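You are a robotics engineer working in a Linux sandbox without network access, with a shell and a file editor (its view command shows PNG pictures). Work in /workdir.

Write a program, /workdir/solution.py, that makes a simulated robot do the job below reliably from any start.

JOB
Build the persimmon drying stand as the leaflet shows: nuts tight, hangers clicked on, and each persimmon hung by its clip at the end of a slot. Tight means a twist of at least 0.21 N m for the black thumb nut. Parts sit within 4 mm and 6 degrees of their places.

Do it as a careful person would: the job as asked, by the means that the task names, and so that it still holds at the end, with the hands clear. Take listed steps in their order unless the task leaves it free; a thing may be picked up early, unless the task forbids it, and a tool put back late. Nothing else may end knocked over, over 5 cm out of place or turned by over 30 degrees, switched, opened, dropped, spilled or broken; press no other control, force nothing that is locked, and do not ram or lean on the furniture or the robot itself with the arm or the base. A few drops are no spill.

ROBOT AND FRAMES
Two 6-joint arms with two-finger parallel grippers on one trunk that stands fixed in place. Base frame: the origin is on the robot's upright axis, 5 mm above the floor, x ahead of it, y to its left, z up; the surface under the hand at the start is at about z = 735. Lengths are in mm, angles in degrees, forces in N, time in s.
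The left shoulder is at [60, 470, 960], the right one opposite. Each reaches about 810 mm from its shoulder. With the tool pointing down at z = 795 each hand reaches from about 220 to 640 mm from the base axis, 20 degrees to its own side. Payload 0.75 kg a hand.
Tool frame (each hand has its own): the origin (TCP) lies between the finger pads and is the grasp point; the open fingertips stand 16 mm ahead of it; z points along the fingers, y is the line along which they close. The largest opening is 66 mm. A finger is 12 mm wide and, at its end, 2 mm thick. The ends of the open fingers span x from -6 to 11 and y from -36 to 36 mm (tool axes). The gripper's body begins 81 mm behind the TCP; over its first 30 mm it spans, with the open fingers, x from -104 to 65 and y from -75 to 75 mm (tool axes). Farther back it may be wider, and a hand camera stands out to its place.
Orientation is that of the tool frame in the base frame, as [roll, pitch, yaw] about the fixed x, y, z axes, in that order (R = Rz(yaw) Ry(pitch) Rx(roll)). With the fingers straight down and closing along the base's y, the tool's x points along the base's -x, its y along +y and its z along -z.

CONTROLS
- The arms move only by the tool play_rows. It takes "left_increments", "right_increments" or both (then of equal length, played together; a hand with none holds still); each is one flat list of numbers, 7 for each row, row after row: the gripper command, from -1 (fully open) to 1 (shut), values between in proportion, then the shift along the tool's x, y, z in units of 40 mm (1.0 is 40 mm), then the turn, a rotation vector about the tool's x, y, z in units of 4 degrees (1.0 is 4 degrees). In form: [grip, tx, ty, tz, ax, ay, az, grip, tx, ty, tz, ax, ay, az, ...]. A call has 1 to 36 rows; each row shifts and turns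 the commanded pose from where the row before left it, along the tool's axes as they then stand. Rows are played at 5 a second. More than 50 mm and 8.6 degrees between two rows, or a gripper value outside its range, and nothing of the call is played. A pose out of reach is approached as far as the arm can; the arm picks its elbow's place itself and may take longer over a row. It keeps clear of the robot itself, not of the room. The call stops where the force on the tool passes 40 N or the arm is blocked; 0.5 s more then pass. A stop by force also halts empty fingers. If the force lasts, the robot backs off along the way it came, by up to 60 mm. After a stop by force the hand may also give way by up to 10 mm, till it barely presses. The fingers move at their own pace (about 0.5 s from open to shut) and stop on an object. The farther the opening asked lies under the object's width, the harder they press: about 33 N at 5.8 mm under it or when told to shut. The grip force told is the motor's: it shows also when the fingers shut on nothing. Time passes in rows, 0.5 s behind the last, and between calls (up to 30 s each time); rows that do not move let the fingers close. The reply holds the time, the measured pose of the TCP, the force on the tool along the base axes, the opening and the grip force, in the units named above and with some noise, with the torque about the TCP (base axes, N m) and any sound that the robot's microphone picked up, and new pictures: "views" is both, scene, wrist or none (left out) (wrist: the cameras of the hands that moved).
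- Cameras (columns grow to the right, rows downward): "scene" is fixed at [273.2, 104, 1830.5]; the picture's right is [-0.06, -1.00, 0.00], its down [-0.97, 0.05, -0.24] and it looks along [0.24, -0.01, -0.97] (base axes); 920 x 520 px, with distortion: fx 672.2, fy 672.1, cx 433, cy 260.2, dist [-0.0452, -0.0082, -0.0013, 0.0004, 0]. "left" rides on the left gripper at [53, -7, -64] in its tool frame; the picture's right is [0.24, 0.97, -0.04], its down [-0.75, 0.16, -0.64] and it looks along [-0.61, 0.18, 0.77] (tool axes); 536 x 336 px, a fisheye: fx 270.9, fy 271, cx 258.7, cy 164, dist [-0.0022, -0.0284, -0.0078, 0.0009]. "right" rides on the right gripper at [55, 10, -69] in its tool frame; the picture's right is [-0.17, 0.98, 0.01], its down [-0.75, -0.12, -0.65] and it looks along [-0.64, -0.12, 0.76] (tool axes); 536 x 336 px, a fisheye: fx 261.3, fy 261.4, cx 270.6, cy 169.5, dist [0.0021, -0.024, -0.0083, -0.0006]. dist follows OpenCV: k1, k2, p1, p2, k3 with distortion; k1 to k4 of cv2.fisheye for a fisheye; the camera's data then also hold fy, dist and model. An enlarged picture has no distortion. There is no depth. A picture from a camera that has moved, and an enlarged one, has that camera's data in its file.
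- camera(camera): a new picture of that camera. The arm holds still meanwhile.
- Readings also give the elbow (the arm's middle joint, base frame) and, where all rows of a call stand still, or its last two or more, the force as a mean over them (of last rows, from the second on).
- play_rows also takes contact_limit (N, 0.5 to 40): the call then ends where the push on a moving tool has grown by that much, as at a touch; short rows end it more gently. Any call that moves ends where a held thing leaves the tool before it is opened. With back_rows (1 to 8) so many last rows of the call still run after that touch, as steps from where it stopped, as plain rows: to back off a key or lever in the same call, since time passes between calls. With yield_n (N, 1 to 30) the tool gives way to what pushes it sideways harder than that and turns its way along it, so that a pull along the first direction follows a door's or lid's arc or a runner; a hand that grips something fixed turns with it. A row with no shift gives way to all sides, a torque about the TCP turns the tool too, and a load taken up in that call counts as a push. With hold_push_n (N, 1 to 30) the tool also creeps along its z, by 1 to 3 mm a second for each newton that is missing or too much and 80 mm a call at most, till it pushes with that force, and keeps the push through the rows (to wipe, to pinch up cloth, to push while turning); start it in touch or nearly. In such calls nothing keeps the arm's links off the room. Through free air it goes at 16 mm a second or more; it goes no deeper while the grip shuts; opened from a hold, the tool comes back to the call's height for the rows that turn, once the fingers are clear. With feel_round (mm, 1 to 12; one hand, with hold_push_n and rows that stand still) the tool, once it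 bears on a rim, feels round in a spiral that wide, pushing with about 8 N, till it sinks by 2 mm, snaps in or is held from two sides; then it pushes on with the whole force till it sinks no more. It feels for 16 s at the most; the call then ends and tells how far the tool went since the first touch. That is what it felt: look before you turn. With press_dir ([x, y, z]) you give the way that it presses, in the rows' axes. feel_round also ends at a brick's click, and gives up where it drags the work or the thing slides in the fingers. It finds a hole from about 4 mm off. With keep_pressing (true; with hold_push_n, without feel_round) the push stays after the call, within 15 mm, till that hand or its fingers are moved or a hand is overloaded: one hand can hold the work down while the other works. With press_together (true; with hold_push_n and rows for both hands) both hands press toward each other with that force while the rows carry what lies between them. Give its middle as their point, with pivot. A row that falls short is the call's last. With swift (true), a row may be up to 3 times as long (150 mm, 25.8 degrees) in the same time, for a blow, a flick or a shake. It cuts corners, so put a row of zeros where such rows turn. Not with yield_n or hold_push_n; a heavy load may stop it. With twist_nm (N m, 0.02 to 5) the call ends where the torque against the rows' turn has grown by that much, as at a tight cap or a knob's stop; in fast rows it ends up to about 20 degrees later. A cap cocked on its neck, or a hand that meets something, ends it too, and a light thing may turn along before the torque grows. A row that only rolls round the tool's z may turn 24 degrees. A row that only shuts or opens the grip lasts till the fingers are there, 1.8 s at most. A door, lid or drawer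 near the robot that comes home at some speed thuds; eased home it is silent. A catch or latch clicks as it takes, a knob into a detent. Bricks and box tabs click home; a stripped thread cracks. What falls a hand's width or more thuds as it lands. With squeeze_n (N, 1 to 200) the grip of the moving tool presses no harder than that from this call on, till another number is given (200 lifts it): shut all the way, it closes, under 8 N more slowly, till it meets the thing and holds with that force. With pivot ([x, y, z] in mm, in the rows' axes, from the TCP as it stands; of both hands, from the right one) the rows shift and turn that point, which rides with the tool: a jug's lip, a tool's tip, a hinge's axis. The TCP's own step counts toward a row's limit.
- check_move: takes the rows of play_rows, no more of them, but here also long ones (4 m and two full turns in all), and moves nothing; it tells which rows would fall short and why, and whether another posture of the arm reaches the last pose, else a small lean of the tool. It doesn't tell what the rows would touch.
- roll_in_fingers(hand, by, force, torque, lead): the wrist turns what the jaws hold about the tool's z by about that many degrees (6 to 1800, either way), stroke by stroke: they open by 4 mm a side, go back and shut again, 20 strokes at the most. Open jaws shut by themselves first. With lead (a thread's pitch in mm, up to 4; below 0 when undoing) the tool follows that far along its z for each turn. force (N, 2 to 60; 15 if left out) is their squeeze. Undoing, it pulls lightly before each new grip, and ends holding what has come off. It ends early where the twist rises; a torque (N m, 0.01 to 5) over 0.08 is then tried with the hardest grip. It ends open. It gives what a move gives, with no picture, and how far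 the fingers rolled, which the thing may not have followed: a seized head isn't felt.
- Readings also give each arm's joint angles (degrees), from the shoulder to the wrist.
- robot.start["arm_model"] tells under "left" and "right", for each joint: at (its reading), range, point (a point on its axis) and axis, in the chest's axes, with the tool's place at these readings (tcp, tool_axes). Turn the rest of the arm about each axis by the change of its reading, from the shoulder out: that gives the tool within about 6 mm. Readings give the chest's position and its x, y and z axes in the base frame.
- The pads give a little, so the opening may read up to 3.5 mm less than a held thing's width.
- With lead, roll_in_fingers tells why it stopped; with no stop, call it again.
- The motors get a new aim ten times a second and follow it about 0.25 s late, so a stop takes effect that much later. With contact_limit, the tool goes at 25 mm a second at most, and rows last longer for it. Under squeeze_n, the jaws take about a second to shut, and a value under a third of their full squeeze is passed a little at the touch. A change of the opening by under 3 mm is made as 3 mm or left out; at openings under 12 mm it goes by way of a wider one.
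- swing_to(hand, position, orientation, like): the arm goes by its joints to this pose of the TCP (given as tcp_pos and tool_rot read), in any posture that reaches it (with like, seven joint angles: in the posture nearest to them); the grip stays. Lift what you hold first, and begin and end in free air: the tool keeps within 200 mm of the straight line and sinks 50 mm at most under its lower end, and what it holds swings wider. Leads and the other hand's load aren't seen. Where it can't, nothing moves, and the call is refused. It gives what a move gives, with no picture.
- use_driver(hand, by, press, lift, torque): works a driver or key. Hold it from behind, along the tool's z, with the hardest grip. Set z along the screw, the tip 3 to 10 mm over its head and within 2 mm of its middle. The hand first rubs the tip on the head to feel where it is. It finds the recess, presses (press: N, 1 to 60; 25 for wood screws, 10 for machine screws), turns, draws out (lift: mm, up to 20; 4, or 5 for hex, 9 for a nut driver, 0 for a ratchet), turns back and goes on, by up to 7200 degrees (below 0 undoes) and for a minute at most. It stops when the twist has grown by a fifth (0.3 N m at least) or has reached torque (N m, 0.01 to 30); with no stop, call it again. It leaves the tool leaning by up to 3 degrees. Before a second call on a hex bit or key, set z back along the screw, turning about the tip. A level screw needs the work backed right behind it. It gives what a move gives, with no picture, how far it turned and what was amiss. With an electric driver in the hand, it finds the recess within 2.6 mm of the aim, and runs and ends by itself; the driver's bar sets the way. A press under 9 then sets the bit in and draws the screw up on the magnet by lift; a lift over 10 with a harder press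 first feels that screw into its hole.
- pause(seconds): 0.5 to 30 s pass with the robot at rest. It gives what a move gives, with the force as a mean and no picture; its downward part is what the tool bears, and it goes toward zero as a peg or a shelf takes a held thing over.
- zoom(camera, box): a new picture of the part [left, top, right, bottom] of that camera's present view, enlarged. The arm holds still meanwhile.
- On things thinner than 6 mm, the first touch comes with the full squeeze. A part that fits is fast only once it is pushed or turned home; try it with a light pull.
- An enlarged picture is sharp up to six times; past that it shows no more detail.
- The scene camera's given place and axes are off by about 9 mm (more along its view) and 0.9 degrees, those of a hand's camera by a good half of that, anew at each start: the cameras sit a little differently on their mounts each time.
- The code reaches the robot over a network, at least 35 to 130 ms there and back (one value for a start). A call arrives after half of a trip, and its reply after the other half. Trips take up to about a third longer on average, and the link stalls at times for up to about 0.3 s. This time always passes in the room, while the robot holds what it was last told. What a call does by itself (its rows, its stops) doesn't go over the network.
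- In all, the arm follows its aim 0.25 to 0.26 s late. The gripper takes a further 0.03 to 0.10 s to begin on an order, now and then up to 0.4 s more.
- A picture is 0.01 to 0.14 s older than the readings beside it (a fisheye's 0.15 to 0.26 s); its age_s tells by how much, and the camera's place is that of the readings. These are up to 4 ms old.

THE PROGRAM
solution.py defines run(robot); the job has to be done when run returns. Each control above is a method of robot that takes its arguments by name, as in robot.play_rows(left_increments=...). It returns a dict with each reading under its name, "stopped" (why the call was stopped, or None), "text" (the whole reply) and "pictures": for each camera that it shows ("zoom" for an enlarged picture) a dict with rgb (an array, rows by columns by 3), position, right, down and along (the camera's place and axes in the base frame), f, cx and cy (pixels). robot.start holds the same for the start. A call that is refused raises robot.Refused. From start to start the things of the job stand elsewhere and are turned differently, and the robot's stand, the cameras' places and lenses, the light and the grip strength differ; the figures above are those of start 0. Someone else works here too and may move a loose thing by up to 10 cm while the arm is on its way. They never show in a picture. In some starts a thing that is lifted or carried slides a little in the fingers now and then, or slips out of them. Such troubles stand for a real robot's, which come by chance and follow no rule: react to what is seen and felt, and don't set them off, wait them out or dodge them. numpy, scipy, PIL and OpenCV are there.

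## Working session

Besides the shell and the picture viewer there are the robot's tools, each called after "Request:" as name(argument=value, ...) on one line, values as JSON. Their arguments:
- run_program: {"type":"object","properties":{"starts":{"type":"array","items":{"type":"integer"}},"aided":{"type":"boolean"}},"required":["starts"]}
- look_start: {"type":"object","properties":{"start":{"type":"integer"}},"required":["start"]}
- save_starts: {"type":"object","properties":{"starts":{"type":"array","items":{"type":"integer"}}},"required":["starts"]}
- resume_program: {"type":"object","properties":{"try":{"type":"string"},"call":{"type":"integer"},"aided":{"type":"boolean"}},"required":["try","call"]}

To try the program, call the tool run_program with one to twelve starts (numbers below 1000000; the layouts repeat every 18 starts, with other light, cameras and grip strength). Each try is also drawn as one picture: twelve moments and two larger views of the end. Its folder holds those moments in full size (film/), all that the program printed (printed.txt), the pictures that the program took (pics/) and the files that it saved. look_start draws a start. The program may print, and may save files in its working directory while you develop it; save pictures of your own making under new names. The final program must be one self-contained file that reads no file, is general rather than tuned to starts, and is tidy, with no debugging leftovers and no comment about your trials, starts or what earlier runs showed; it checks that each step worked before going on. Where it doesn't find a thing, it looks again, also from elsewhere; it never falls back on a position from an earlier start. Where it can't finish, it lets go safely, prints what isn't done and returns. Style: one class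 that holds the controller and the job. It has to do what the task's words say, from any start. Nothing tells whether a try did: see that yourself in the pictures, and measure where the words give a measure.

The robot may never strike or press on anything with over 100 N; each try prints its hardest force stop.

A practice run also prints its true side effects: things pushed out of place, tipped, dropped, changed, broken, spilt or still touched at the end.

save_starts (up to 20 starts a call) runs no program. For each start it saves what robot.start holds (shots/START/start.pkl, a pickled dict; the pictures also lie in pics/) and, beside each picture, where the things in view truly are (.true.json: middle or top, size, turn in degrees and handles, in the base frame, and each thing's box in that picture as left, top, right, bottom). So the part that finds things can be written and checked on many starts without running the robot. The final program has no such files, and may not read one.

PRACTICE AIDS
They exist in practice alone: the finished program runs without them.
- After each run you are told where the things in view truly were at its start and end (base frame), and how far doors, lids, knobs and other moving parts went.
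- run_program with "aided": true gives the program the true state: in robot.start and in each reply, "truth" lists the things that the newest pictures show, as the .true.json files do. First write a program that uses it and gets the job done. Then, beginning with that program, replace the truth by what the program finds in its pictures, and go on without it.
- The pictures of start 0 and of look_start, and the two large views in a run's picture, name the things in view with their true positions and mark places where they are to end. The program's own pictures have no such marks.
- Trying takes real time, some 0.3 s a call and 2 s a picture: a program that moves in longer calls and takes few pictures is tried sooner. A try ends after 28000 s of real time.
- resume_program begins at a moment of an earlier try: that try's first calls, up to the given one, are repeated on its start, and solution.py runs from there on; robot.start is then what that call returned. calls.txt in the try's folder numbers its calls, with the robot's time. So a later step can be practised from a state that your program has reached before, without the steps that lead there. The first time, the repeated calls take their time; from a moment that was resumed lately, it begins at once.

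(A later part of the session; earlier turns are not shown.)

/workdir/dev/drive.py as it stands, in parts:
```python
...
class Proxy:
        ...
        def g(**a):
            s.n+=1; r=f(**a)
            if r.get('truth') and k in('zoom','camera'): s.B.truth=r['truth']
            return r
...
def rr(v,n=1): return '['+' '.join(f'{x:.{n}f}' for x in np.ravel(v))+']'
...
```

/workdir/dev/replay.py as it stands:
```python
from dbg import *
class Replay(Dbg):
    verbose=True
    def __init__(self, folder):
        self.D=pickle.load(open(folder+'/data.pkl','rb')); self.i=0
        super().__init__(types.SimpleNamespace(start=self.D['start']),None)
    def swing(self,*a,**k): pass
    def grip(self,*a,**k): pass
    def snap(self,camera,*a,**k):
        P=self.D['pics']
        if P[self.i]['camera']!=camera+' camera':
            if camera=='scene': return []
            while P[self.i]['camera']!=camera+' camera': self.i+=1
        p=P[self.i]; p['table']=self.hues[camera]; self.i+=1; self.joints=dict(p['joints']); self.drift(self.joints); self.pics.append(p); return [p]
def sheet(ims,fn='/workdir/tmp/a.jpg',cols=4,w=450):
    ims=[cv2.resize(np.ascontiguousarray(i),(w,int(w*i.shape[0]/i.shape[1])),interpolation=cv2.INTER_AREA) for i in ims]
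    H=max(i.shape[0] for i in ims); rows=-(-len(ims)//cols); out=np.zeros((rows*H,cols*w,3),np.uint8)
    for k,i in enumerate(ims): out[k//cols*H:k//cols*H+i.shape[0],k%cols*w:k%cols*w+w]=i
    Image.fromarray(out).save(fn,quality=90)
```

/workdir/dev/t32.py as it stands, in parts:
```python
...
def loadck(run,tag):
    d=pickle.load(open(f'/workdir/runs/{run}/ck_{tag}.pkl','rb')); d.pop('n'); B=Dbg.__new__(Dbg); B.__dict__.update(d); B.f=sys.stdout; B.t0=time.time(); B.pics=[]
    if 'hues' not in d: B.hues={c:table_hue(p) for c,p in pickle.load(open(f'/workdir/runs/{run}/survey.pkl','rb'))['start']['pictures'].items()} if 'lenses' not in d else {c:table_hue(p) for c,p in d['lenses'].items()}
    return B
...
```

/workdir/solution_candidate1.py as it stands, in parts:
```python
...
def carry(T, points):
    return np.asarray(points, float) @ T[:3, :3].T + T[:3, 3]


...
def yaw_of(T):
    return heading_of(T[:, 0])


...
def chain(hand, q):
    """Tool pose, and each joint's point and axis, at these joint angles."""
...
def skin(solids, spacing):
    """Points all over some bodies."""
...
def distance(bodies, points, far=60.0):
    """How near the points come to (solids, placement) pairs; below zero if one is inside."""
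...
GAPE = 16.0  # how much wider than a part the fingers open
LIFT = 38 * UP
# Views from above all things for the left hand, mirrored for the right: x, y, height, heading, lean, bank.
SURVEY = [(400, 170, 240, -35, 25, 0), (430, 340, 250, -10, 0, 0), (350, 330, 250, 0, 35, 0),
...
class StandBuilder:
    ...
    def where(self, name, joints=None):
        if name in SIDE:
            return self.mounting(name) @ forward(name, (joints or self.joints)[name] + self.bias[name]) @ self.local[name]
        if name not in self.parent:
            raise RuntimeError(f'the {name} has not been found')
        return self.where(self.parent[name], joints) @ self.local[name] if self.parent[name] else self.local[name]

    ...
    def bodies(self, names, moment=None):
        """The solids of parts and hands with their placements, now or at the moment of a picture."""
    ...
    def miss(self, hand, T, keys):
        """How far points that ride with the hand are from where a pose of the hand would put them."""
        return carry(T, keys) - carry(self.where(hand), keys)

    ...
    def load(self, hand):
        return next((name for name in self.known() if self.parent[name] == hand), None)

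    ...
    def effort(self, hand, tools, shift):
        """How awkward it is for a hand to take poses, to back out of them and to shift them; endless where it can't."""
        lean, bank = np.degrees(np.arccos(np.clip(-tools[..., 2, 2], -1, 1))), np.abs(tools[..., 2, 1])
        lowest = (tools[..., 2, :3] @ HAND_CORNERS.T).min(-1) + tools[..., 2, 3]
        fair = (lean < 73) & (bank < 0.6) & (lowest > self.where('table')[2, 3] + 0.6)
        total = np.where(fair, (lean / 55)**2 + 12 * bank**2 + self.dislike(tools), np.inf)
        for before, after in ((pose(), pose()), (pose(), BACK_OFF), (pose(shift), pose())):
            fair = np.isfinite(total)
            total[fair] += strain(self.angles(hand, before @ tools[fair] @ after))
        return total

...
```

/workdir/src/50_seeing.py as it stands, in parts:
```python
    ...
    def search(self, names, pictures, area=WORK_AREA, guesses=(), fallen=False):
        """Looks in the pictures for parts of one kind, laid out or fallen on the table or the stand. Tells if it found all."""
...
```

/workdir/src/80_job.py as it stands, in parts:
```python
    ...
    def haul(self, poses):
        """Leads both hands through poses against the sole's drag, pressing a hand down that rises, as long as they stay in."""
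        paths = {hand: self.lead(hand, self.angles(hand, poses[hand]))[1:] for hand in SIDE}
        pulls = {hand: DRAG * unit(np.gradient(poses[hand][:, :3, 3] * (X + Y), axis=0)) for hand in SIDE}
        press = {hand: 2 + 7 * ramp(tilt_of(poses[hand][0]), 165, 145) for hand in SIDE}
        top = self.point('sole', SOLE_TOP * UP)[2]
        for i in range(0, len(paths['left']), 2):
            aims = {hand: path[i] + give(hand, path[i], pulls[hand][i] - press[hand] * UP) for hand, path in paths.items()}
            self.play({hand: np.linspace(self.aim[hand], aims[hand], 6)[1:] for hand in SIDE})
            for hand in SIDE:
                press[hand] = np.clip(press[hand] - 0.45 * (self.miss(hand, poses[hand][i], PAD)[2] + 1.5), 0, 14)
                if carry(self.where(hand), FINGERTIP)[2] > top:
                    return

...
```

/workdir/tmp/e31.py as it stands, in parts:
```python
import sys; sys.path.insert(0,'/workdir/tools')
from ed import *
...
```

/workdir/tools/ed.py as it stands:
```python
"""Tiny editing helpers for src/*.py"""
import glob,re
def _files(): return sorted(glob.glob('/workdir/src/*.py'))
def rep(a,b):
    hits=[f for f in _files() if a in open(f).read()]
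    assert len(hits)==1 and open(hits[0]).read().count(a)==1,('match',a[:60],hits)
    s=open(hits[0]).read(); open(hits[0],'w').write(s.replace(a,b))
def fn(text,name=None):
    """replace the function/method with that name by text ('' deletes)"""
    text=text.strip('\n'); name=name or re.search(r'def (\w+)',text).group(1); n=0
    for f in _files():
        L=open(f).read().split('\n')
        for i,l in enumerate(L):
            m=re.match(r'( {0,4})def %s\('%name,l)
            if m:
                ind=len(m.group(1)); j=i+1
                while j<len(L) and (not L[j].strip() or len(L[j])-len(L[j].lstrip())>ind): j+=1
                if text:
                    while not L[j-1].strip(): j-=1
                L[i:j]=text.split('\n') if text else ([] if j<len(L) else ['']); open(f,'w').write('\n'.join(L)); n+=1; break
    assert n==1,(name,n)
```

```bash
cd /workdir && grep -o "CK trouble[0-9]* [0-9]*" runs/060_start275/log.txt; awk '$2>886 && $2<898' runs/060_start275/calls.txt | tr '\n' ';'; cd dev; python3 - <<'E'
from t32 import *
import glob
tag=sorted(g.split('ck_')[-1][:-4] for g in glob.glob('/workdir/runs/060_start275/ck_trouble5*'))[0]
C=loadck('060_start275',tag); T=C.where('left'); print(tag,T.round(2),C.joints['left'])
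for n in ('beam','post 1','post 2','sole','nut 1'):
    print(n,C.where(n)[:3,3],[round(distance(C.bodies([n]),carry(T,skin([s],8)),200),1) for s in PALM+BRACKET])
print(chain('left',C.joints['left'])[1])
L=np.loadtxt('/workdir/runs/060_start275/lags.txt'); L=L[L[:,0]==1]; i=np.abs(L[:,1:7]-C.joints['left']).sum(1).argsort()[:3]; print(i)
for r in L[i.max()-5:i.max()+2]: print(r[1:7],r[7:13],r[13:16])
E
```

```text
CK trouble335 335
CK trouble526 526
CK trouble574 574
520 889.0 s play_rows;521 889.1 s zoom;522 891.9 s play_rows;523 892.9 s play_rows;524 893.7 s play_rows;525 894.6 s play_rows;526 896.1 s play_rows;527 897.0 s swing_to;trouble526 [[ -0.14  -0.99   0.01 478.15]
 [ -0.99   0.14  -0.01  41.57]
 [  0.01  -0.01  -1.   767.29]
 [  0.     0.     0.     1.  ]] [ -44.91   67.8    31.44   -3.27   77.56 -127.12]
beam [349.12  -0.1  882.13] [np.float64(34.2), np.float64(68.1), np.float64(90.4), np.float64(77.9)]
post 1 [348.81 144.25 770.68] [np.float64(45.8), np.float64(75.1), np.float64(91.7), np.float64(115.0)]
post 2 [ 347.98 -143.75  770.77] [np.float64(138.3), np.float64(135.1), 200, np.float64(105.0)]
sole [348.43   0.52 741.78] [np.float64(77.8), np.float64(112.2), np.float64(75.8), np.float64(57.8)]
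nut 1 [ 348.94 -144.03  905.63] [np.float64(156.3), np.float64(161.1), 200, np.float64(130.5)]
[[  60.    470.    960.  ]
 [  60.    470.    960.  ]
 [ 272.68  257.97 1018.1 ]
 [ 482.39   48.91  969.97]
 [ 482.39   48.91  969.97]
 [ 482.5    33.1   770.8 ]]
[105 106 104]
[ -44.75   64.62   28.6    -3.41   83.65 -127.48] [ 0.11 -0.96  0.47 -0.05 -0.51  0.6 ] [ 1.3 -0.4  2.7]
[ -44.84   68.05   26.11   -3.52   80.68 -127.03] [-0.09  0.21  2.14 -0.08 -1.34 -0.03] [-4.6  5.3  6.8]
[ -44.81   67.97   30.29   -3.28   78.89 -127.17] [-0.13  1.6   0.24  0.09 -0.21 -0.01] [-7.7  8.3  8.5]
[ -44.87   68.26   31.32   -3.27   77.71 -127.16] [-0.11  1.8  -0.41  0.02  0.08 -0.05] [-5.9  7.1  8.1]
[ -44.89   68.19   31.29   -3.31   77.52 -127.17] [-0.09  1.96 -0.9  -0.02  0.11 -0.13] [-16.6  16.7   8.1]
[ -44.91   68.05   31.16   -3.25   77.73 -127.12] [ 0.04 -1.89  0.01 -0.07 -0.18  0.04] [ 2.7 -3.3 -0.5]
[ -45.08   63.6    27.87   -3.17   85.26 -127.04] [ 0.09 -2.53 -1.4   0.01  0.58  0.09] [-2.4  2.8 -5. ]
```

```bash
cd /workdir && cat > tmp/e32.py <<'E'
import sys; sys.path.insert(0,'/workdir/tools')
from ed import *
rep('''                press[hand] = np.clip(press[hand] - 0.45 * (self.miss(hand, poses[hand][i], PAD)[2] + 1.5), 0, 14)
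''','''                rise, spare = -self.miss(hand, poses[hand][i], PAD)[2], 23 - np.linalg.norm(self.reply[hand + '_force'])
                press[hand] = np.clip(press[hand] + min(0.45 * (rise - 1.5), 0.8 * spare), 0, 14)
''')
rep('''        fair = (lean < 73) & (bank < 0.6) & (lowest > self.where('table')[2, 3] + 0.6)
''','''        fair = (lean < 73) & (bank < 0.6) & (lowest > self.where('table')[2, 3] + 0.6)
        fair &= (lean > 4) | (np.linalg.norm(tools[..., :2, 3] - SHOULDER[hand][:2], axis=-1) < PLUMB_REACH)
''')
rep('''LIFT = 38 * UP
''','''PLUMB_REACH = 578.0  # how far from its shoulder an arm grips exactly with the fingers straight down
LIFT = 38 * UP
''')
E
python3 tmp/e32.py; grep -h "GRASP nut" runs/0{57,60}_*/log.txt | sed 's/.*GRASP/GRASP/' | grep "lean 0" | python3 -c "
import sys,re,numpy as np
D=[]
for l in sys.stdin:
    x,y,z=map(float,re.search(r'\[(.*)\]',l).group(1).split()); s=470 if 'left' in l else -470; D.append((l.split()[3][0],round(np.hypot(x-60,y-s))))
print(*[a+str(b) for a,b in sorted(D)])"
```

```text
l424 l466 l466 l472 l476 l488 l561 l563 l568 l570 l571 l573 l580 l584 l586 l590 l590 l591 l592 l592 l596 l597 r318 r340 r363 r363 r363 r374 r388 r393 r396 r402 r420 r431 r434 r436 r467 r473 r514
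```

Request:
run_program(starts=[276,277,278,279,280,281,284,287], aided=true)

```text
start 276: the program ran to its end; ended at 1838 s after 1202 calls; force stops 0; side effects: none; picture: runs/061_start276/film.png
truly, at the start (base frame, mm): drying stand sole middle [543.0, 73.0, 752.0], turned -88.0 degrees; notched beam middle [385.0, -13.0, 750.0], turned -105.0 degrees; stand post middle [501.0, -206.0, 819.0], turned 103.0 degrees; stand post middle [560.0, -193.0, 819.0], turned 103.0 degrees; peeled persimmon middle [430.0, 286.0, 776.0], turned -71.0 degrees; peeled persimmon middle [533.0, 310.0, 776.0], turned -71.0 degrees; peeled persimmon middle [669.0, 319.0, 776.0], turned -104.0 degrees; peeled persimmon middle [417.0, 407.0, 776.0], turned -87.0 degrees; peeled persimmon middle [516.0, 402.0, 776.0], turned -109.0 degrees; peeled persimmon middle [692.0, 405.0, 776.0], turned -102.0 degrees; black thumb nut middle [323.0, -54.0, 748.0], turned -76.0 degrees; black thumb nut middle [468.0, -298.0, 748.0], turned -76.0 degrees; green fruit hanger middle [381.0, -237.0, 756.0], turned -21.0 degrees; green fruit hanger middle [677.0, -331.0, 756.0], turned 2.0 degrees; green fruit hanger middle [535.0, -328.0, 756.0], turned 4.0 degrees; post block middle [530.0, -200.0, 752.0], turned -77.0 degrees
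truly, at the end (base frame, mm): drying stand sole middle [365.0, -15.0, 752.0], turned -77.0 degrees; notched beam middle [365.0, -16.0, 874.0], turned -77.0 degrees; stand post middle [393.0, -139.0, 819.0], turned 102.0 degrees; stand post middle [337.0, 108.0, 819.0], turned 102.0 degrees; peeled persimmon middle [425.0, -72.0, 859.0], turned -130.0 degrees; peeled persimmon middle [410.0, -6.0, 859.0], turned -141.0 degrees; peeled persimmon middle [320.0, -26.0, 859.0], turned -136.0 degrees; peeled persimmon middle [395.0, 60.0, 859.0], turned 172.0 degrees; peeled persimmon middle [335.0, -92.0, 859.0], turned 156.0 degrees; peeled persimmon middle [305.0, 40.0, 859.0], turned -128.0 degrees; black thumb nut middle [337.0, 108.0, 891.0], turned 1.0 degrees; black thumb nut middle [393.0, -139.0, 891.0], turned -70.0 degrees; green fruit hanger middle [380.0, -82.0, 881.0], turned -77.0 degrees; green fruit hanger middle [350.0, 50.0, 881.0], turned 102.0 degrees; green fruit hanger middle [365.0, -16.0, 881.0], turned 103.0 degrees

start 277: the program ran to its end; ended at 1756 s after 1119 calls; force stops 0; side effects: none; picture: runs/061_start277/film.png
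truly, at the start (base frame, mm): drying stand sole middle [573.0, -14.0, 747.0], turned -95.0 degrees; notched beam middle [425.0, 7.0, 745.0], turned -99.0 degrees; stand post middle [509.0, -242.0, 820.0], turned 77.0 degrees; stand post middle [575.0, -256.0, 820.0], turned -99.0 degrees; peeled persimmon middle [345.0, 175.0, 773.0], turned -118.0 degrees; peeled persimmon middle [504.0, 230.0, 773.0], turned -112.0 degrees; peeled persimmon middle [639.0, 201.0, 773.0], turned -126.0 degrees; peeled persimmon middle [379.0, 349.0, 773.0], turned -55.0 degrees; peeled persimmon middle [509.0, 326.0, 773.0], turned -79.0 degrees; peeled persimmon middle [602.0, 345.0, 773.0], turned -108.0 degrees; black thumb nut middle [370.0, -193.0, 741.0], turned -60.0 degrees; black thumb nut middle [377.0, -296.0, 741.0], turned -118.0 degrees; green fruit hanger middle [452.0, -395.0, 750.0], turned -20.0 degrees; green fruit hanger middle [544.0, -384.0, 750.0], turned 6.0 degrees; green fruit hanger middle [685.0, -411.0, 750.0], turned 11.0 degrees; post block middle [542.0, -249.0, 747.0], turned -103.0 degrees
truly, at the end (base frame, mm): drying stand sole middle [346.0, -4.0, 747.0], turned -90.0 degrees; notched beam middle [346.0, -4.0, 882.0], turned -90.0 degrees; stand post middle [345.0, -145.0, 820.0], turned 89.0 degrees; stand post middle [347.0, 138.0, 820.0], turned -92.0 degrees; peeled persimmon middle [295.0, -4.0, 865.0], turned -119.0 degrees; peeled persimmon middle [397.0, -81.0, 865.0], turned -143.0 degrees; peeled persimmon middle [295.0, 71.0, 865.0], turned 154.0 degrees; peeled persimmon middle [398.0, 71.0, 865.0], turned -147.0 degrees; peeled persimmon middle [397.0, -4.0, 865.0], turned -165.0 degrees; peeled persimmon middle [294.0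, -80.0, 865.0], turned -125.0 degrees; black thumb nut middle [347.0, 138.0, 902.0], turned 43.0 degrees; black thumb nut middle [345.0, -145.0, 902.0], turned -19.0 degrees; green fruit hanger middle [345.0, -80.0, 890.0], turned -90.0 degrees; green fruit hanger middle [346.0, -4.0, 890.0], turned 90.0 degrees; green fruit hanger middle [346.0, 71.0, 890.0], turned 90.0 degrees

start 278: the program ran to its end; ended at 1631 s after 1097 calls; force stops 0; side effects: none; picture: runs/061_start278/film.png
truly, at the start (base frame, mm): drying stand sole middle [613.0, 58.0, 757.0], turned -77.0 degrees; notched beam middle [465.0, 51.0, 755.0], turned -86.0 degrees; stand post middle [525.0, -193.0, 829.0], turned 90.0 degrees; stand post middle [591.0, -193.0, 829.0], turned 90.0 degrees; peeled persimmon middle [367.0, 201.0, 782.0], turned -89.0 degrees; peeled persimmon middle [469.0, 284.0, 782.0], turned -97.0 degrees; peeled persimmon middle [554.0, 310.0, 782.0], turned -102.0 degrees; peeled persimmon middle [409.0, 386.0, 782.0], turned -95.0 degrees; peeled persimmon middle [510.0, 371.0, 782.0], turned -70.0 degrees; peeled persimmon middle [653.0, 403.0, 782.0], turned -83.0 degrees; black thumb nut middle [406.0, -109.0, 752.0], turned -85.0 degrees; black thumb nut middle [376.0, -206.0, 752.0], turned -74.0 degrees; green fruit hanger middle [480.0, -364.0, 760.0], turned -36.0 degrees; green fruit hanger middle [583.0, -324.0, 760.0], turned -8.0 degrees; green fruit hanger middle [704.0, -310.0, 760.0], turned 35.0 degrees; post block middle [558.0, -193.0, 757.0], turned -90.0 degrees
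truly, at the end (base frame, mm): drying stand sole middle [350.0, -1.0, 757.0], turned -91.0 degrees; notched beam middle [350.0, -1.0, 889.0], turned -91.0 degrees; stand post middle [348.0, -139.0, 829.0], turned 88.0 degrees; stand post middle [352.0, 138.0, 829.0], turned 178.0 degrees; peeled persimmon middle [400.0, -1.0, 873.0], turned -177.0 degrees; peeled persimmon middle [399.0, -76.0, 873.0], turned -171.0 degrees; peeled persimmon middle [401.0, 72.0, 873.0], turned -161.0 degrees; peeled persimmon middle [299.0, -75.0, 873.0], turned -81.0 degrees; peeled persimmon middle [299.0, -1.0, 873.0], turned -72.0 degrees; peeled persimmon middle [300.0, 73.0, 873.0], turned -98.0 degrees; black thumb nut middle [352.0, 138.0, 908.0], turned 98.0 degrees; black thumb nut middle [348.0, -139.0, 908.0], turned 10.0 degrees; green fruit hanger middle [349.0, -75.0, 897.0], turned -91.0 degrees; green fruit hanger middle [350.0, -1.0, 897.0], turned 89.0 degrees; green fruit hanger middle [351.0, 73.0, 897.0], turned 89.0 degrees

start 279: the program ran to its end; ended at 1882 s after 1252 calls; force stops 1, the hardest at 40 N; side effects: none; picture: runs/061_start279/film.png
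truly, at the start (base frame, mm): drying stand sole middle [596.0, 45.0, 753.0], turned -86.0 degrees; notched beam middle [450.0, 68.0, 751.0], turned -90.0 degrees; stand post middle [560.0, -197.0, 829.0], turned 77.0 degrees; stand post middle [627.0, -213.0, 829.0], turned 72.0 degrees; peeled persimmon middle [381.0, 161.0, 780.0], turned -55.0 degrees; peeled persimmon middle [482.0, 291.0, 780.0], turned -71.0 degrees; peeled persimmon middle [586.0, 300.0, 780.0], turned -79.0 degrees; peeled persimmon middle [348.0, 257.0, 780.0], turned -110.0 degrees; peeled persimmon middle [493.0, 415.0, 780.0], turned -47.0 degrees; peeled persimmon middle [619.0, 371.0, 780.0], turned -72.0 degrees; black thumb nut middle [376.0, -201.0, 748.0], turned -91.0 degrees; black thumb nut middle [451.0, -270.0, 748.0], turned -68.0 degrees; green fruit hanger middle [514.0, -338.0, 757.0], turned -7.0 degrees; green fruit hanger middle [573.0, -347.0, 757.0], turned -2.0 degrees; green fruit hanger middle [727.0, -312.0, 757.0], turned -10.0 degrees; post block middle [594.0, -205.0, 753.0], turned -103.0 degrees
truly, at the end (base frame, mm): drying stand sole middle [346.0, 27.0, 753.0], turned -89.0 degrees; notched beam middle [346.0, 26.0, 891.0], turned 91.0 degrees; stand post middle [348.0, -118.0, 829.0], turned 90.0 degrees; stand post middle [343.0, 171.0, 829.0], turned 91.0 degrees; peeled persimmon middle [294.0, -53.0, 874.0], turned -58.0 degrees; peeled persimmon middle [398.0, 27.0, 874.0], turned -146.0 degrees; peeled persimmon middle [397.0, 105.0, 874.0], turned -96.0 degrees; peeled persimmon middle [400.0, -50.0, 874.0], turned 159.0 degrees; peeled persimmon middle [293.0, 26.0, 874.0], turned -63.0 degrees; peeled persimmon middle [292.0, 102.0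, 874.0], turned -146.0 degrees; black thumb nut middle [348.0, -118.0, 912.0], turned 62.0 degrees; black thumb nut middle [343.0, 171.0, 912.0], turned -135.0 degrees; green fruit hanger middle [347.0, -51.0, 900.0], turned 91.0 degrees; green fruit hanger middle [346.0, 26.0, 900.0], turned 91.0 degrees; green fruit hanger middle [344.0, 104.0, 900.0], turned 91.0 degrees

start 280: the program ran to its end; ended at 1735 s after 1125 calls; force stops 0; side effects: none; picture: runs/061_start280/film.png
truly, at the start (base frame, mm): drying stand sole middle [566.0, 6.0, 748.0], turned -80.0 degrees; notched beam middle [409.0, 13.0, 746.0], turned -80.0 degrees; stand post middle [648.0, -217.0, 819.0], turned -88.0 degrees; stand post middle [713.0, -212.0, 819.0], turned 95.0 degrees; peeled persimmon middle [324.0, 104.0, 773.0], turned -95.0 degrees; peeled persimmon middle [417.0, 264.0, 773.0], turned -71.0 degrees; peeled persimmon middle [566.0, 269.0, 773.0], turned -70.0 degrees; peeled persimmon middle [416.0, 397.0, 773.0], turned -75.0 degrees; peeled persimmon middle [480.0, 333.0, 773.0], turned -72.0 degrees; peeled persimmon middle [573.0, 356.0, 773.0], turned -61.0 degrees; black thumb nut middle [344.0, -126.0, 743.0], turned -120.0 degrees; black thumb nut middle [431.0, -231.0, 743.0], turned -99.0 degrees; green fruit hanger middle [418.0, -352.0, 751.0], turned -13.0 degrees; green fruit hanger middle [572.0, -331.0, 751.0], turned -1.0 degrees; green fruit hanger middle [697.0, -378.0, 751.0], turned 28.0 degrees
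truly, at the end (base frame, mm): drying stand sole middle [352.0, 3.0, 748.0], turned -89.0 degrees; notched beam middle [352.0, 2.0, 878.0], turned -89.0 degrees; stand post middle [354.0, -134.0, 819.0], turned -180.0 degrees; stand post middle [350.0, 140.0, 819.0], turned -180.0 degrees; peeled persimmon middle [301.0, 75.0, 862.0], turned -96.0 degrees; peeled persimmon middle [402.0, -69.0, 862.0], turned -25.0 degrees; peeled persimmon middle [401.0, 3.0, 862.0], turned -130.0 degrees; peeled persimmon middle [303.0, -72.0, 862.0], turned 163.0 degrees; peeled persimmon middle [400.0, 76.0, 862.0], turned -154.0 degrees; peeled persimmon middle [302.0, 1.0, 862.0], turned -137.0 degrees; black thumb nut middle [350.0, 140.0, 898.0], turned -158.0 degrees; black thumb nut middle [354.0, -134.0, 898.0], turned 22.0 degrees; green fruit hanger middle [353.0, -71.0, 886.0], turned -89.0 degrees; green fruit hanger middle [352.0, 2.0, 886.0], turned 91.0 degrees; green fruit hanger middle [350.0, 75.0, 886.0], turned 90.0 degrees

start 281: the program ran to its end; ended at 1680 s after 1129 calls; force stops 0; side effects: none; picture: runs/061_start281/film.png
truly, at the start (base frame, mm): drying stand sole middle [586.0, -63.0, 757.0], turned -99.0 degrees; notched beam middle [432.0, -67.0, 755.0], turned -109.0 degrees; stand post middle [514.0, -300.0, 833.0], turned 75.0 degrees; stand post middle [580.0, -318.0, 833.0], turned -19.0 degrees; peeled persimmon middle [468.0, 180.0, 784.0], turned -81.0 degrees; peeled persimmon middle [546.0, 175.0, 784.0], turned -113.0 degrees; peeled persimmon middle [645.0, 155.0, 784.0], turned -115.0 degrees; peeled persimmon middle [469.0, 266.0, 784.0], turned -80.0 degrees; peeled persimmon middle [569.0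, 269.0, 784.0], turned -95.0 degrees; peeled persimmon middle [693.0, 280.0, 784.0], turned -84.0 degrees; black thumb nut middle [321.0, -179.0, 751.0], turned -103.0 degrees; black thumb nut middle [370.0, -271.0, 751.0], turned -93.0 degrees; green fruit hanger middle [401.0, -475.0, 761.0], turned 9.0 degrees; green fruit hanger middle [510.0, -457.0, 761.0], turned 11.0 degrees; green fruit hanger middle [597.0, -479.0, 761.0], turned 8.0 degrees; post block middle [547.0, -309.0, 757.0], turned -105.0 degrees
truly, at the end (base frame, mm): drying stand sole middle [345.0, -6.0, 757.0], turned -90.0 degrees; notched beam middle [345.0, -7.0, 896.0], turned -90.0 degrees; stand post middle [346.0, -152.0, 833.0], turned 89.0 degrees; stand post middle [345.0, 140.0, 833.0], turned -1.0 degrees; peeled persimmon middle [398.0, -6.0, 879.0], turned -127.0 degrees; peeled persimmon middle [292.0, -85.0, 879.0], turned 83.0 degrees; peeled persimmon middle [292.0, 71.0, 879.0], turned -82.0 degrees; peeled persimmon middle [398.0, -85.0, 879.0], turned 157.0 degrees; peeled persimmon middle [398.0, 71.0, 879.0], turned -156.0 degrees; peeled persimmon middle [292.0, -7.0, 879.0], turned -100.0 degrees; black thumb nut middle [346.0, -152.0, 917.0], turned 40.0 degrees; black thumb nut middle [345.0, 140.0, 917.0], turned 165.0 degrees; green fruit hanger middle [345.0, -85.0, 904.0], turned -90.0 degrees; green fruit hanger middle [345.0, -7.0, 904.0], turned 90.0 degrees; green fruit hanger middle [345.0, 71.0, 904.0], turned 90.0 degrees

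start 284: the program ran to its end; ended at 2063 s after 1278 calls; force stops 0; side effects: none; picture: runs/061_start284/film.png
truly, at the start (base frame, mm): drying stand sole middle [529.0, 162.0, 757.0], turned -80.0 degrees; notched beam middle [401.0, 111.0, 755.0], turned -76.0 degrees; stand post middle [546.0, -66.0, 830.0], turned 101.0 degrees; stand post middle [611.0, -53.0, 830.0], turned 101.0 degrees; peeled persimmon middle [336.0, 349.0, 783.0], turned -76.0 degrees; peeled persimmon middle [421.0, 370.0, 783.0], turned -81.0 degrees; peeled persimmon middle [559.0, 394.0, 783.0], turned -83.0 degrees; peeled persimmon middle [250.0, 386.0, 783.0], turned -77.0 degrees; peeled persimmon middle [391.0, 460.0, 783.0], turned -85.0 degrees; peeled persimmon middle [637.0, 482.0, 783.0], turned -84.0 degrees; black thumb nut middle [455.0, -112.0, 752.0], turned -28.0 degrees; black thumb nut middle [352.0, -115.0, 752.0], turned -59.0 degrees; green fruit hanger middle [452.0, -284.0, 760.0], turned -26.0 degrees; green fruit hanger middle [572.0, -229.0, 760.0], turned 20.0 degrees; green fruit hanger middle [643.0, -248.0, 760.0], turned 28.0 degrees; post block middle [579.0, -60.0, 757.0], turned -79.0 degrees
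truly, at the end (base frame, mm): drying stand sole middle [349.0, -7.0, 757.0], turned -89.0 degrees; notched beam middle [350.0, -7.0, 890.0], turned -89.0 degrees; stand post middle [352.0, -147.0, 830.0], turned 0.0 degrees; stand post middle [347.0, 133.0, 830.0], turned -180.0 degrees; peeled persimmon middle [299.0, -9.0, 874.0], turned -132.0 degrees; peeled persimmon middle [402.0, -81.0, 874.0], turned 154.0 degrees; peeled persimmon middle [399.0, 68.0, 874.0], turned -157.0 degrees; peeled persimmon middle [400.0, -6.0, 874.0], turned 157.0 degrees; peeled persimmon middle [300.0, -84.0, 874.0], turned 145.0 degrees; peeled persimmon middle [297.0, 66.0, 874.0], turned -142.0 degrees; black thumb nut middle [347.0, 133.0, 910.0], turned 64.0 degrees; black thumb nut middle [352.0, -147.0, 910.0], turned -12.0 degrees; green fruit hanger middle [351.0, -82.0, 898.0], turned -89.0 degrees; green fruit hanger middle [350.0, -7.0, 898.0], turned 91.0 degrees; green fruit hanger middle [348.0, 67.0, 898.0], turned 91.0 degrees

start 287: the program ran to its end; ended at 1759 s after 1111 calls; force stops 0; side effects: none; picture: runs/061_start287/film.png
truly, at the start (base frame, mm): drying stand sole middle [596.0, 96.0, 746.0], turned -83.0 degrees; notched beam middle [456.0, 33.0, 744.0], turned -84.0 degrees; stand post middle [578.0, -150.0, 821.0], turned 91.0 degrees; stand post middle [645.0, -155.0, 821.0], turned -3.0 degrees; peeled persimmon middle [343.0, 255.0, 773.0], turned -107.0 degrees; peeled persimmon middle [479.0, 320.0, 773.0], turned -92.0 degrees; peeled persimmon middle [617.0, 329.0, 773.0], turned -122.0 degrees; peeled persimmon middle [386.0, 368.0, 773.0], turned -110.0 degrees; peeled persimmon middle [494.0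, 452.0, 773.0], turned -90.0 degrees; peeled persimmon middle [594.0, 420.0, 773.0], turned -101.0 degrees; black thumb nut middle [338.0, -48.0, 741.0], turned -75.0 degrees; black thumb nut middle [399.0, -97.0, 741.0], turned -62.0 degrees; green fruit hanger middle [477.0, -343.0, 750.0], turned 2.0 degrees; green fruit hanger middle [563.0, -294.0, 750.0], turned -15.0 degrees; green fruit hanger middle [689.0, -282.0, 750.0], turned -7.0 degrees; post block middle [612.0, -152.0, 746.0], turned -93.0 degrees
truly, at the end (base frame, mm): drying stand sole middle [352.0, 1.0, 746.0], turned -91.0 degrees; notched beam middle [352.0, 1.0, 882.0], turned -91.0 degrees; stand post middle [350.0, -141.0, 821.0], turned 88.0 degrees; stand post middle [354.0, 142.0, 821.0], turned 88.0 degrees; peeled persimmon middle [300.0, 1.0, 865.0], turned -33.0 degrees; peeled persimmon middle [402.0, -75.0, 865.0], turned 158.0 degrees; peeled persimmon middle [404.0, 76.0, 865.0], turned -152.0 degrees; peeled persimmon middle [403.0, 0.0, 865.0], turned 145.0 degrees; peeled persimmon middle [299.0, -74.0, 865.0], turned -105.0 degrees; peeled persimmon middle [301.0, 77.0, 865.0], turned -160.0 degrees; black thumb nut middle [354.0, 142.0, 902.0], turned -23.0 degrees; black thumb nut middle [350.0, -141.0, 902.0], turned -149.0 degrees; green fruit hanger middle [351.0, -75.0, 890.0], turned -91.0 degrees; green fruit hanger middle [352.0, 1.0, 890.0], turned 89.0 degrees; green fruit hanger middle [353.0, 77.0, 890.0], turned 89.0 degrees
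```

```bash
cd /workdir && tools/tr 061
```

```text
== 061_start276 l1 r17 
574 mount_beam the beam does not go over the studs
595 LOAD beam True [0.3 8.9 -0.0] tilt 11.18 [-4.1 -7.8 -0.2 -0.1 -0.8]
620 mount_beam the place for the beam is not to be seen
637 LOAD beam True [0.5 -0.4 -0.1] tilt 0.63 [-4.4 -6.7 -0.4 -0.7 0.6]
1136 click_hanger the hanger 2 is not where it was
1164 FOUND hanger 2 [387.0 -310.9 739.3] 0.03 [-8.0 -7.9 -1.5 -0.3 0.0]
1838 CPU 273 MB 336
== 061_start277 l16 r10 l6 r6 
1756 CPU 282 MB 330
== 061_start278 l8 r39 
1631 CPU 235 MB 372
== 061_start279 l12 r29 
559 set_post the post 2 is 5.5 mm and 1 degrees off its place
599 set_post (left hand): the force on the tool passed its limit at 40 N (the readings are from after the stop)
710 mount_beam the place for the beam is not to be seen
723 LOAD beam True [0.1 0.3 0.0] tilt 0.17 [6.2 -2.4 -1.2 -0.1 0.2]
1418 hang_persimmon (left hand): the held thing left the tool
1432 FOUND persimmon 1 [375.1 296.6 738.7] 0.01 [7.1 -2.4 -0.4 0.0 0.0]
1882 CPU 303 MB 344
== 061_start280 l6 r15 
204 lay_out the persimmon 5 is not where it was
226 FOUND persimmon 5 [307.0 170.0 732.0] 0.01 [-8.0 -3.0 -2.4 0.0 0.0]
1735 CPU 279 MB 337
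== 061_start281 l26 r6 
1680 CPU 250 MB 320
== 061_start284 l6 r47 l6 r28 l6 r6 
860 start_nut the fingers did not close on the nut 2
889 FOUND nut 2 [356.6 -234.7 757.4] 90.01 [2.6 3.9 -0.6 1.0 0.0]
949 start_nut the nut 2 is not where it was
976 FOUND nut 2 [565.6 -463.7 756.9] 90.0 [3.4 6.0 -1.1 0.4 -0.0]
2063 CPU 350 MB 378
== 061_start287 l5 r51 l4 r30 
1759 CPU 262 MB 355
```

```bash
cd /workdir && cat src/*.py > solution_candidate1.py; W=330 tools/win 061_start276 525 660 | cut -c1-260 | sed 's/ e\[[^]]*\]//g'; cd dev; python3 - <<'E'
from t32 import *
import os
for f in sorted(glob.glob('/workdir/runs/061_start276/ck_*.pkl'),key=lambda f:pickle.load(open(f,'rb'))['n']):
    tag=f.split('ck_')[-1][:-4]; C=loadck('061_start276',tag); T=C.where('sole'); print(tag,rr(T[:2,3],0),round(yaw_of(T),1),end='; ')
E
```

```text
|531 settle 3 [-0.1 3.2 -4.6] [-0.0 -0.7 -0.1] 0.12
beam@77r:0.75 0 |535 look beam d[-0.1 0.1 -0.1]0.2
beam@78r:0.77 0 0 0 0 0 sole@78r:0.84 0 |546 look beam d[0.0 0.0 0.1]0.1 sole d[0.0 0.2 -0.1]0.0
beam@79l:0.79 0 0 0 post 2@79l:0.60 0 0 0 |548 look beam d[-0.1 -0.0 0.2]0.1 post 2 d[-0.0 0.0 0.0]0.1
beam@80r,81l:0.81 0 post 1@80r,81l:0.84 0 post 2@80r,81l:0.72 0 sole@80r,81l:0.89 |548 look beam d[-0.1 0.0 -0.1]0.1 post 1 d[-0.0 0.0 0.0]0.0 post 2 d[0.0 0.0 -0.1]0.0 sole d[-0
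|553 creep 4 [0.1 0.7 -1.3 -0.2 0.7 0.0] 0.55
|574 push 16 15.35 [0.7 -2.8 -15.2]
|574 TROUBLE mount_beam the beam does not go over the studs
|583 SWING right [0.2 2.3 1.0 -0.3 0.2 0.2] 4
|595 LOAD beam True [0.3 8.9 -0.0] tilt 11.18 [-4.1 -7.8 -0.2 -0.1 -0.8]
beam@92r:0.60 beam@92r:0.69 0 0 0 0 0 sole@92r:0.90 |617 look beam d[0.7 0.2 -0.2]3.7 sole d[16.1 -22.9 -0.0]12.1
beam@93l:0.82 0 0 0 post 2@93l:0.78 0 0 0 |620 look beam d[-0.1 -0.1 0.2]0.2 post 2 d[-0.0 0.0 0.0]0.1
beam@94r,95l:0.75 0 0 0 0 0 0 0 |620 look beam d[-0.1 0.1 -0.2]0.2
|620 TROUBLE mount_beam the place for the beam is not to be seen
|637 LOAD beam True [0.5 -0.4 -0.1] tilt 0.63 [-4.4 -6.7 -0.4 -0.7 0.6]
beam@106r:0.75 0 0 0 0 0 sole@106r:0.90 |659 look beam d[0.1 0.1 -0.1]0.1 sole d[0.2 -0.1 -0.0]0.0
survey [540 63] 91.5; sole [346 -0] 89.7; post_-1 [346 -1] 89.7; post_1 [346 -1] 89.8; trouble301 [346 -1] 89.8; trouble326 [362 -23] 101.7; beam [362 -24] 101.6; nut_-1 [362 -24] 101.4; twist_-1 [361 -25] 101.1; nut_1 [360 -25] 101.1; twist_1 [358 -20] 101.6; trouble723 [358 -20] 101.6; hanger_-1 [359 -21] 101.7; hanger_0 [359 -20] 101.8; hanger_1 [359 -21] 101.7; persimmon_-1_1 [359 -21] 101.7; persimmon_0_1 [359 -21] 101.5; persimmon_1_1 [359 -21] 101.6; persimmon_-1_-1 [359 -22] 101.9; persimmon_0_-1 [359 -21] 101.8; persimmon_1_-1 [360 -23] 102.2; inspection [360 -23] 102.0; end [360 -23] 102.0; 
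```

```bash
cd /workdir && W=330 tools/win 061_start279 520 715 | cut -c1-230
```

```text
post 2@81r:0.57 0 sole@81r:0.81 0 |524 look post 2 d[0.6 -0.2 -0.5]0.7 e[6.4 -2.1 22.5 0.2 -0.3] sole d[0.0 -0.0 0.0]0.0 e[5.8 -2.0 -0.5 -0.6 0.1]
|527 SWING right [-0.1 -0.5 -1.2 -0.1 -0.2 0.7] 4
0 0 0 0 sole@82r,83l,84s:0.62 0 |527 look sole d[0.0 -0.0 0.0]0.0 e[5.8 -2.0 -0.4 -0.6 0.1]
|546 creep 23 [-0.9 -0.3 1.9] 0.52
|555 push 7 -9.03 [1.2 4.2 9.1]
|559 SWING right [0.1 0.2 0.9 -0.4 -0.1 0.1] 4
post 2@85l,86r,87s:0.69 0 sole@85l,86r,87s:0.91 |559 look post 2 d[5.2 -1.7 3.7]0.4 e[6.7 -1.9 -6.9 -0.3 0.8] sole d[-0.8 -0.3 -0.0]0.3 e[6.0 -2.3 -0.5 -0.3 0.2]
|559 CONFIRM ('post', 1) [-0.3 -0.2 -5.4] [0.3 0.7 0.0]
|559 TROUBLE set_post the post 2 is 5.5 mm and 1 degrees off its place
|568 SWING right [0.1 0.6 -1.5 -0.4 0.9 0.1] 4
|576 GRASP post 2 left lean 5 w 27.82 [350 170 761]
post 2@95l:0.54 0 |590 look post 2 d[-2.1 0.1 0.4]0.9 e[6.6 -3.9 -6.2 0.7 0.8]
|599 TROUBLE set_post the arm was stopped: stopped in row 1 (left hand): the force on the tool passed its limit at 40 N (the readings are from after the stop); the commanded pose is now the measured one
|608 GRASP post 2 left lean 5 w 27.82 [350 170 762]
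post 2@103l:0.63 0 |627 look post 2 d[1.9 1.8 0.3]0.9 e[5.0 0.1 -5.8 1.1 0.7]
|632 settle 3 [-1.9 0.9 -5.3] [0.8 -0.4 0.2] 0.28
post 2@104l:0.70 0 |636 look post 2 d[1.4 -1.4 -3.8]1.8 e[6.9 -1.4 -2.8 0.3 -0.4]
|643 SWING right [0.3 1.4 -0.4 -0.3 0.4 0.5] 17
post 2@105l:0.75 0 sole@105l:0.78 0 |643 look post 2 d[0.1 -0.1 -0.7]0.1 e[7.0 -1.1 -0.4 0.7 -0.7] sole d[0.1 0.1 -0.1]0.3 e[5.9 -2.2 -0.7 -0.1 0.2]
post 2@106l,107r:0.85 0 sole@106l,107r:0.85 0 |646 look post 2 d[-0.1 0.1 0.1]0.1 e[6.8 -1.7 -0.6 0.2 -0.6] sole d[-0.1 0.3 0.0]0.0 e[5.8 -1.9 -0.7 -0.1 0.2]
|649 creep 3 [0.0 0.0 -0.7] 0.17
|663 push 19 0.75 [-0.1 0.2 -0.7]
post 2@108l,109r,110s:0.82 0 sole@108l,109r,110s:0.91 |667 look post 2 d[0.0 0.4 0.6]0.2 e[6.5 -2.0 -0.3 -0.1 0.1] sole d[-0.4 -0.4 -0.0]0.2 e[5.4 -2.3 -0.7 -0.2 0.2]
|667 CONFIRM ('post', 1) [-0.1 -0.3 1.3] [-0.1 -0.0 0.2]
|667 CK post_1 377
|667 GRASP beam left lean 10 w 29.96 [329 51 767]
|671 SWING right [0.7 -0.2 0.8 -0.2 0.2 0.5] 18
beam@111l,112s:0.90 |681 look beam d[0.1 -0.0 -0.0]0.0 e[5.7 -1.4 -0.5 -0.1 0.3]
|684 settle 1 [-0.6 0.9 -5.5] [-0.6 -0.2 0.3] 0.4
beam@113l:0.83 0 |688 look beam d[-0.7 0.1 0.2]0.4 e[5.5 -1.9 -1.2 -0.7 0.3]
beam@114l:0.81 0 0 0 0 0 sole@114l:0.92 |708 look beam d[-0.0 0.0 0.2]0.2 e[5.3 -2.4 -1.4 -0.3 -0.9] sole d[-0.1 -0.0 -0.0]0.1 e[5.3 -2.3 -0.6 -0.1 0.2]
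beam@115l:0.62 0 0 0 post 2@115l:0.76 0 0 0 |710 look beam d[0.0 0.0 -0.0]0.2 e[6.0 -2.0 -1.3 -0.1 0.4] post 2 d[0.0 0.0 -0.0]0.1 e[6.4 -1.9 -0.2 0.1 0.1]
beam@116r:0.61 0 post 1@116r:0.82 0 0 0 0 0 |710 look beam d[0.2 -0.2 -0.4]0.4 e[6.4 -2.1 -0.3 0.1 0.1] post 1 d[-0.0 0.0 -0.0]0.1 e[5.6 -1.7 -0.7 -0.4 0.2]
|710 TROUBLE mount_beam the place for the beam is not to be seen
```

```bash
cd /workdir && W=330 tools/win 061_start279 495 523 | cut -c1-200; cd dev; python3 lk.py 061_start279:81 061_start279:82 061_start279:85 2>&1 | tail -5
```

```text
post 2@79r:0.75 0 |504 look post 2 d[-0.4 -0.1 0.0]0.1 e[5.0 -3.3 -1.1 -0.4 0.0]
|508 settle 2 [2.1 5.8 0.1] [0.4 0.5 -0.4] 0.46
post 2@80r:0.51 0 |512 look post 2 d[0.5 0.6 -0.4]0.6 e[4.7 -3.0 21.3 0.0 0.2]
|518 SWING right [0.0 0.6 -1.4 -0.4 -0.0 0.2] 21
061_start279 81 post 2 0.57 0.5 [ 0.6 -0.2 -0.5]
061_start279 82 post 2 0.35 7.6 [ 0.9  0.1 -1. ]
061_start279 85 post 2 0.69 18.2 [ 3.9 -0.2  3.8]
```

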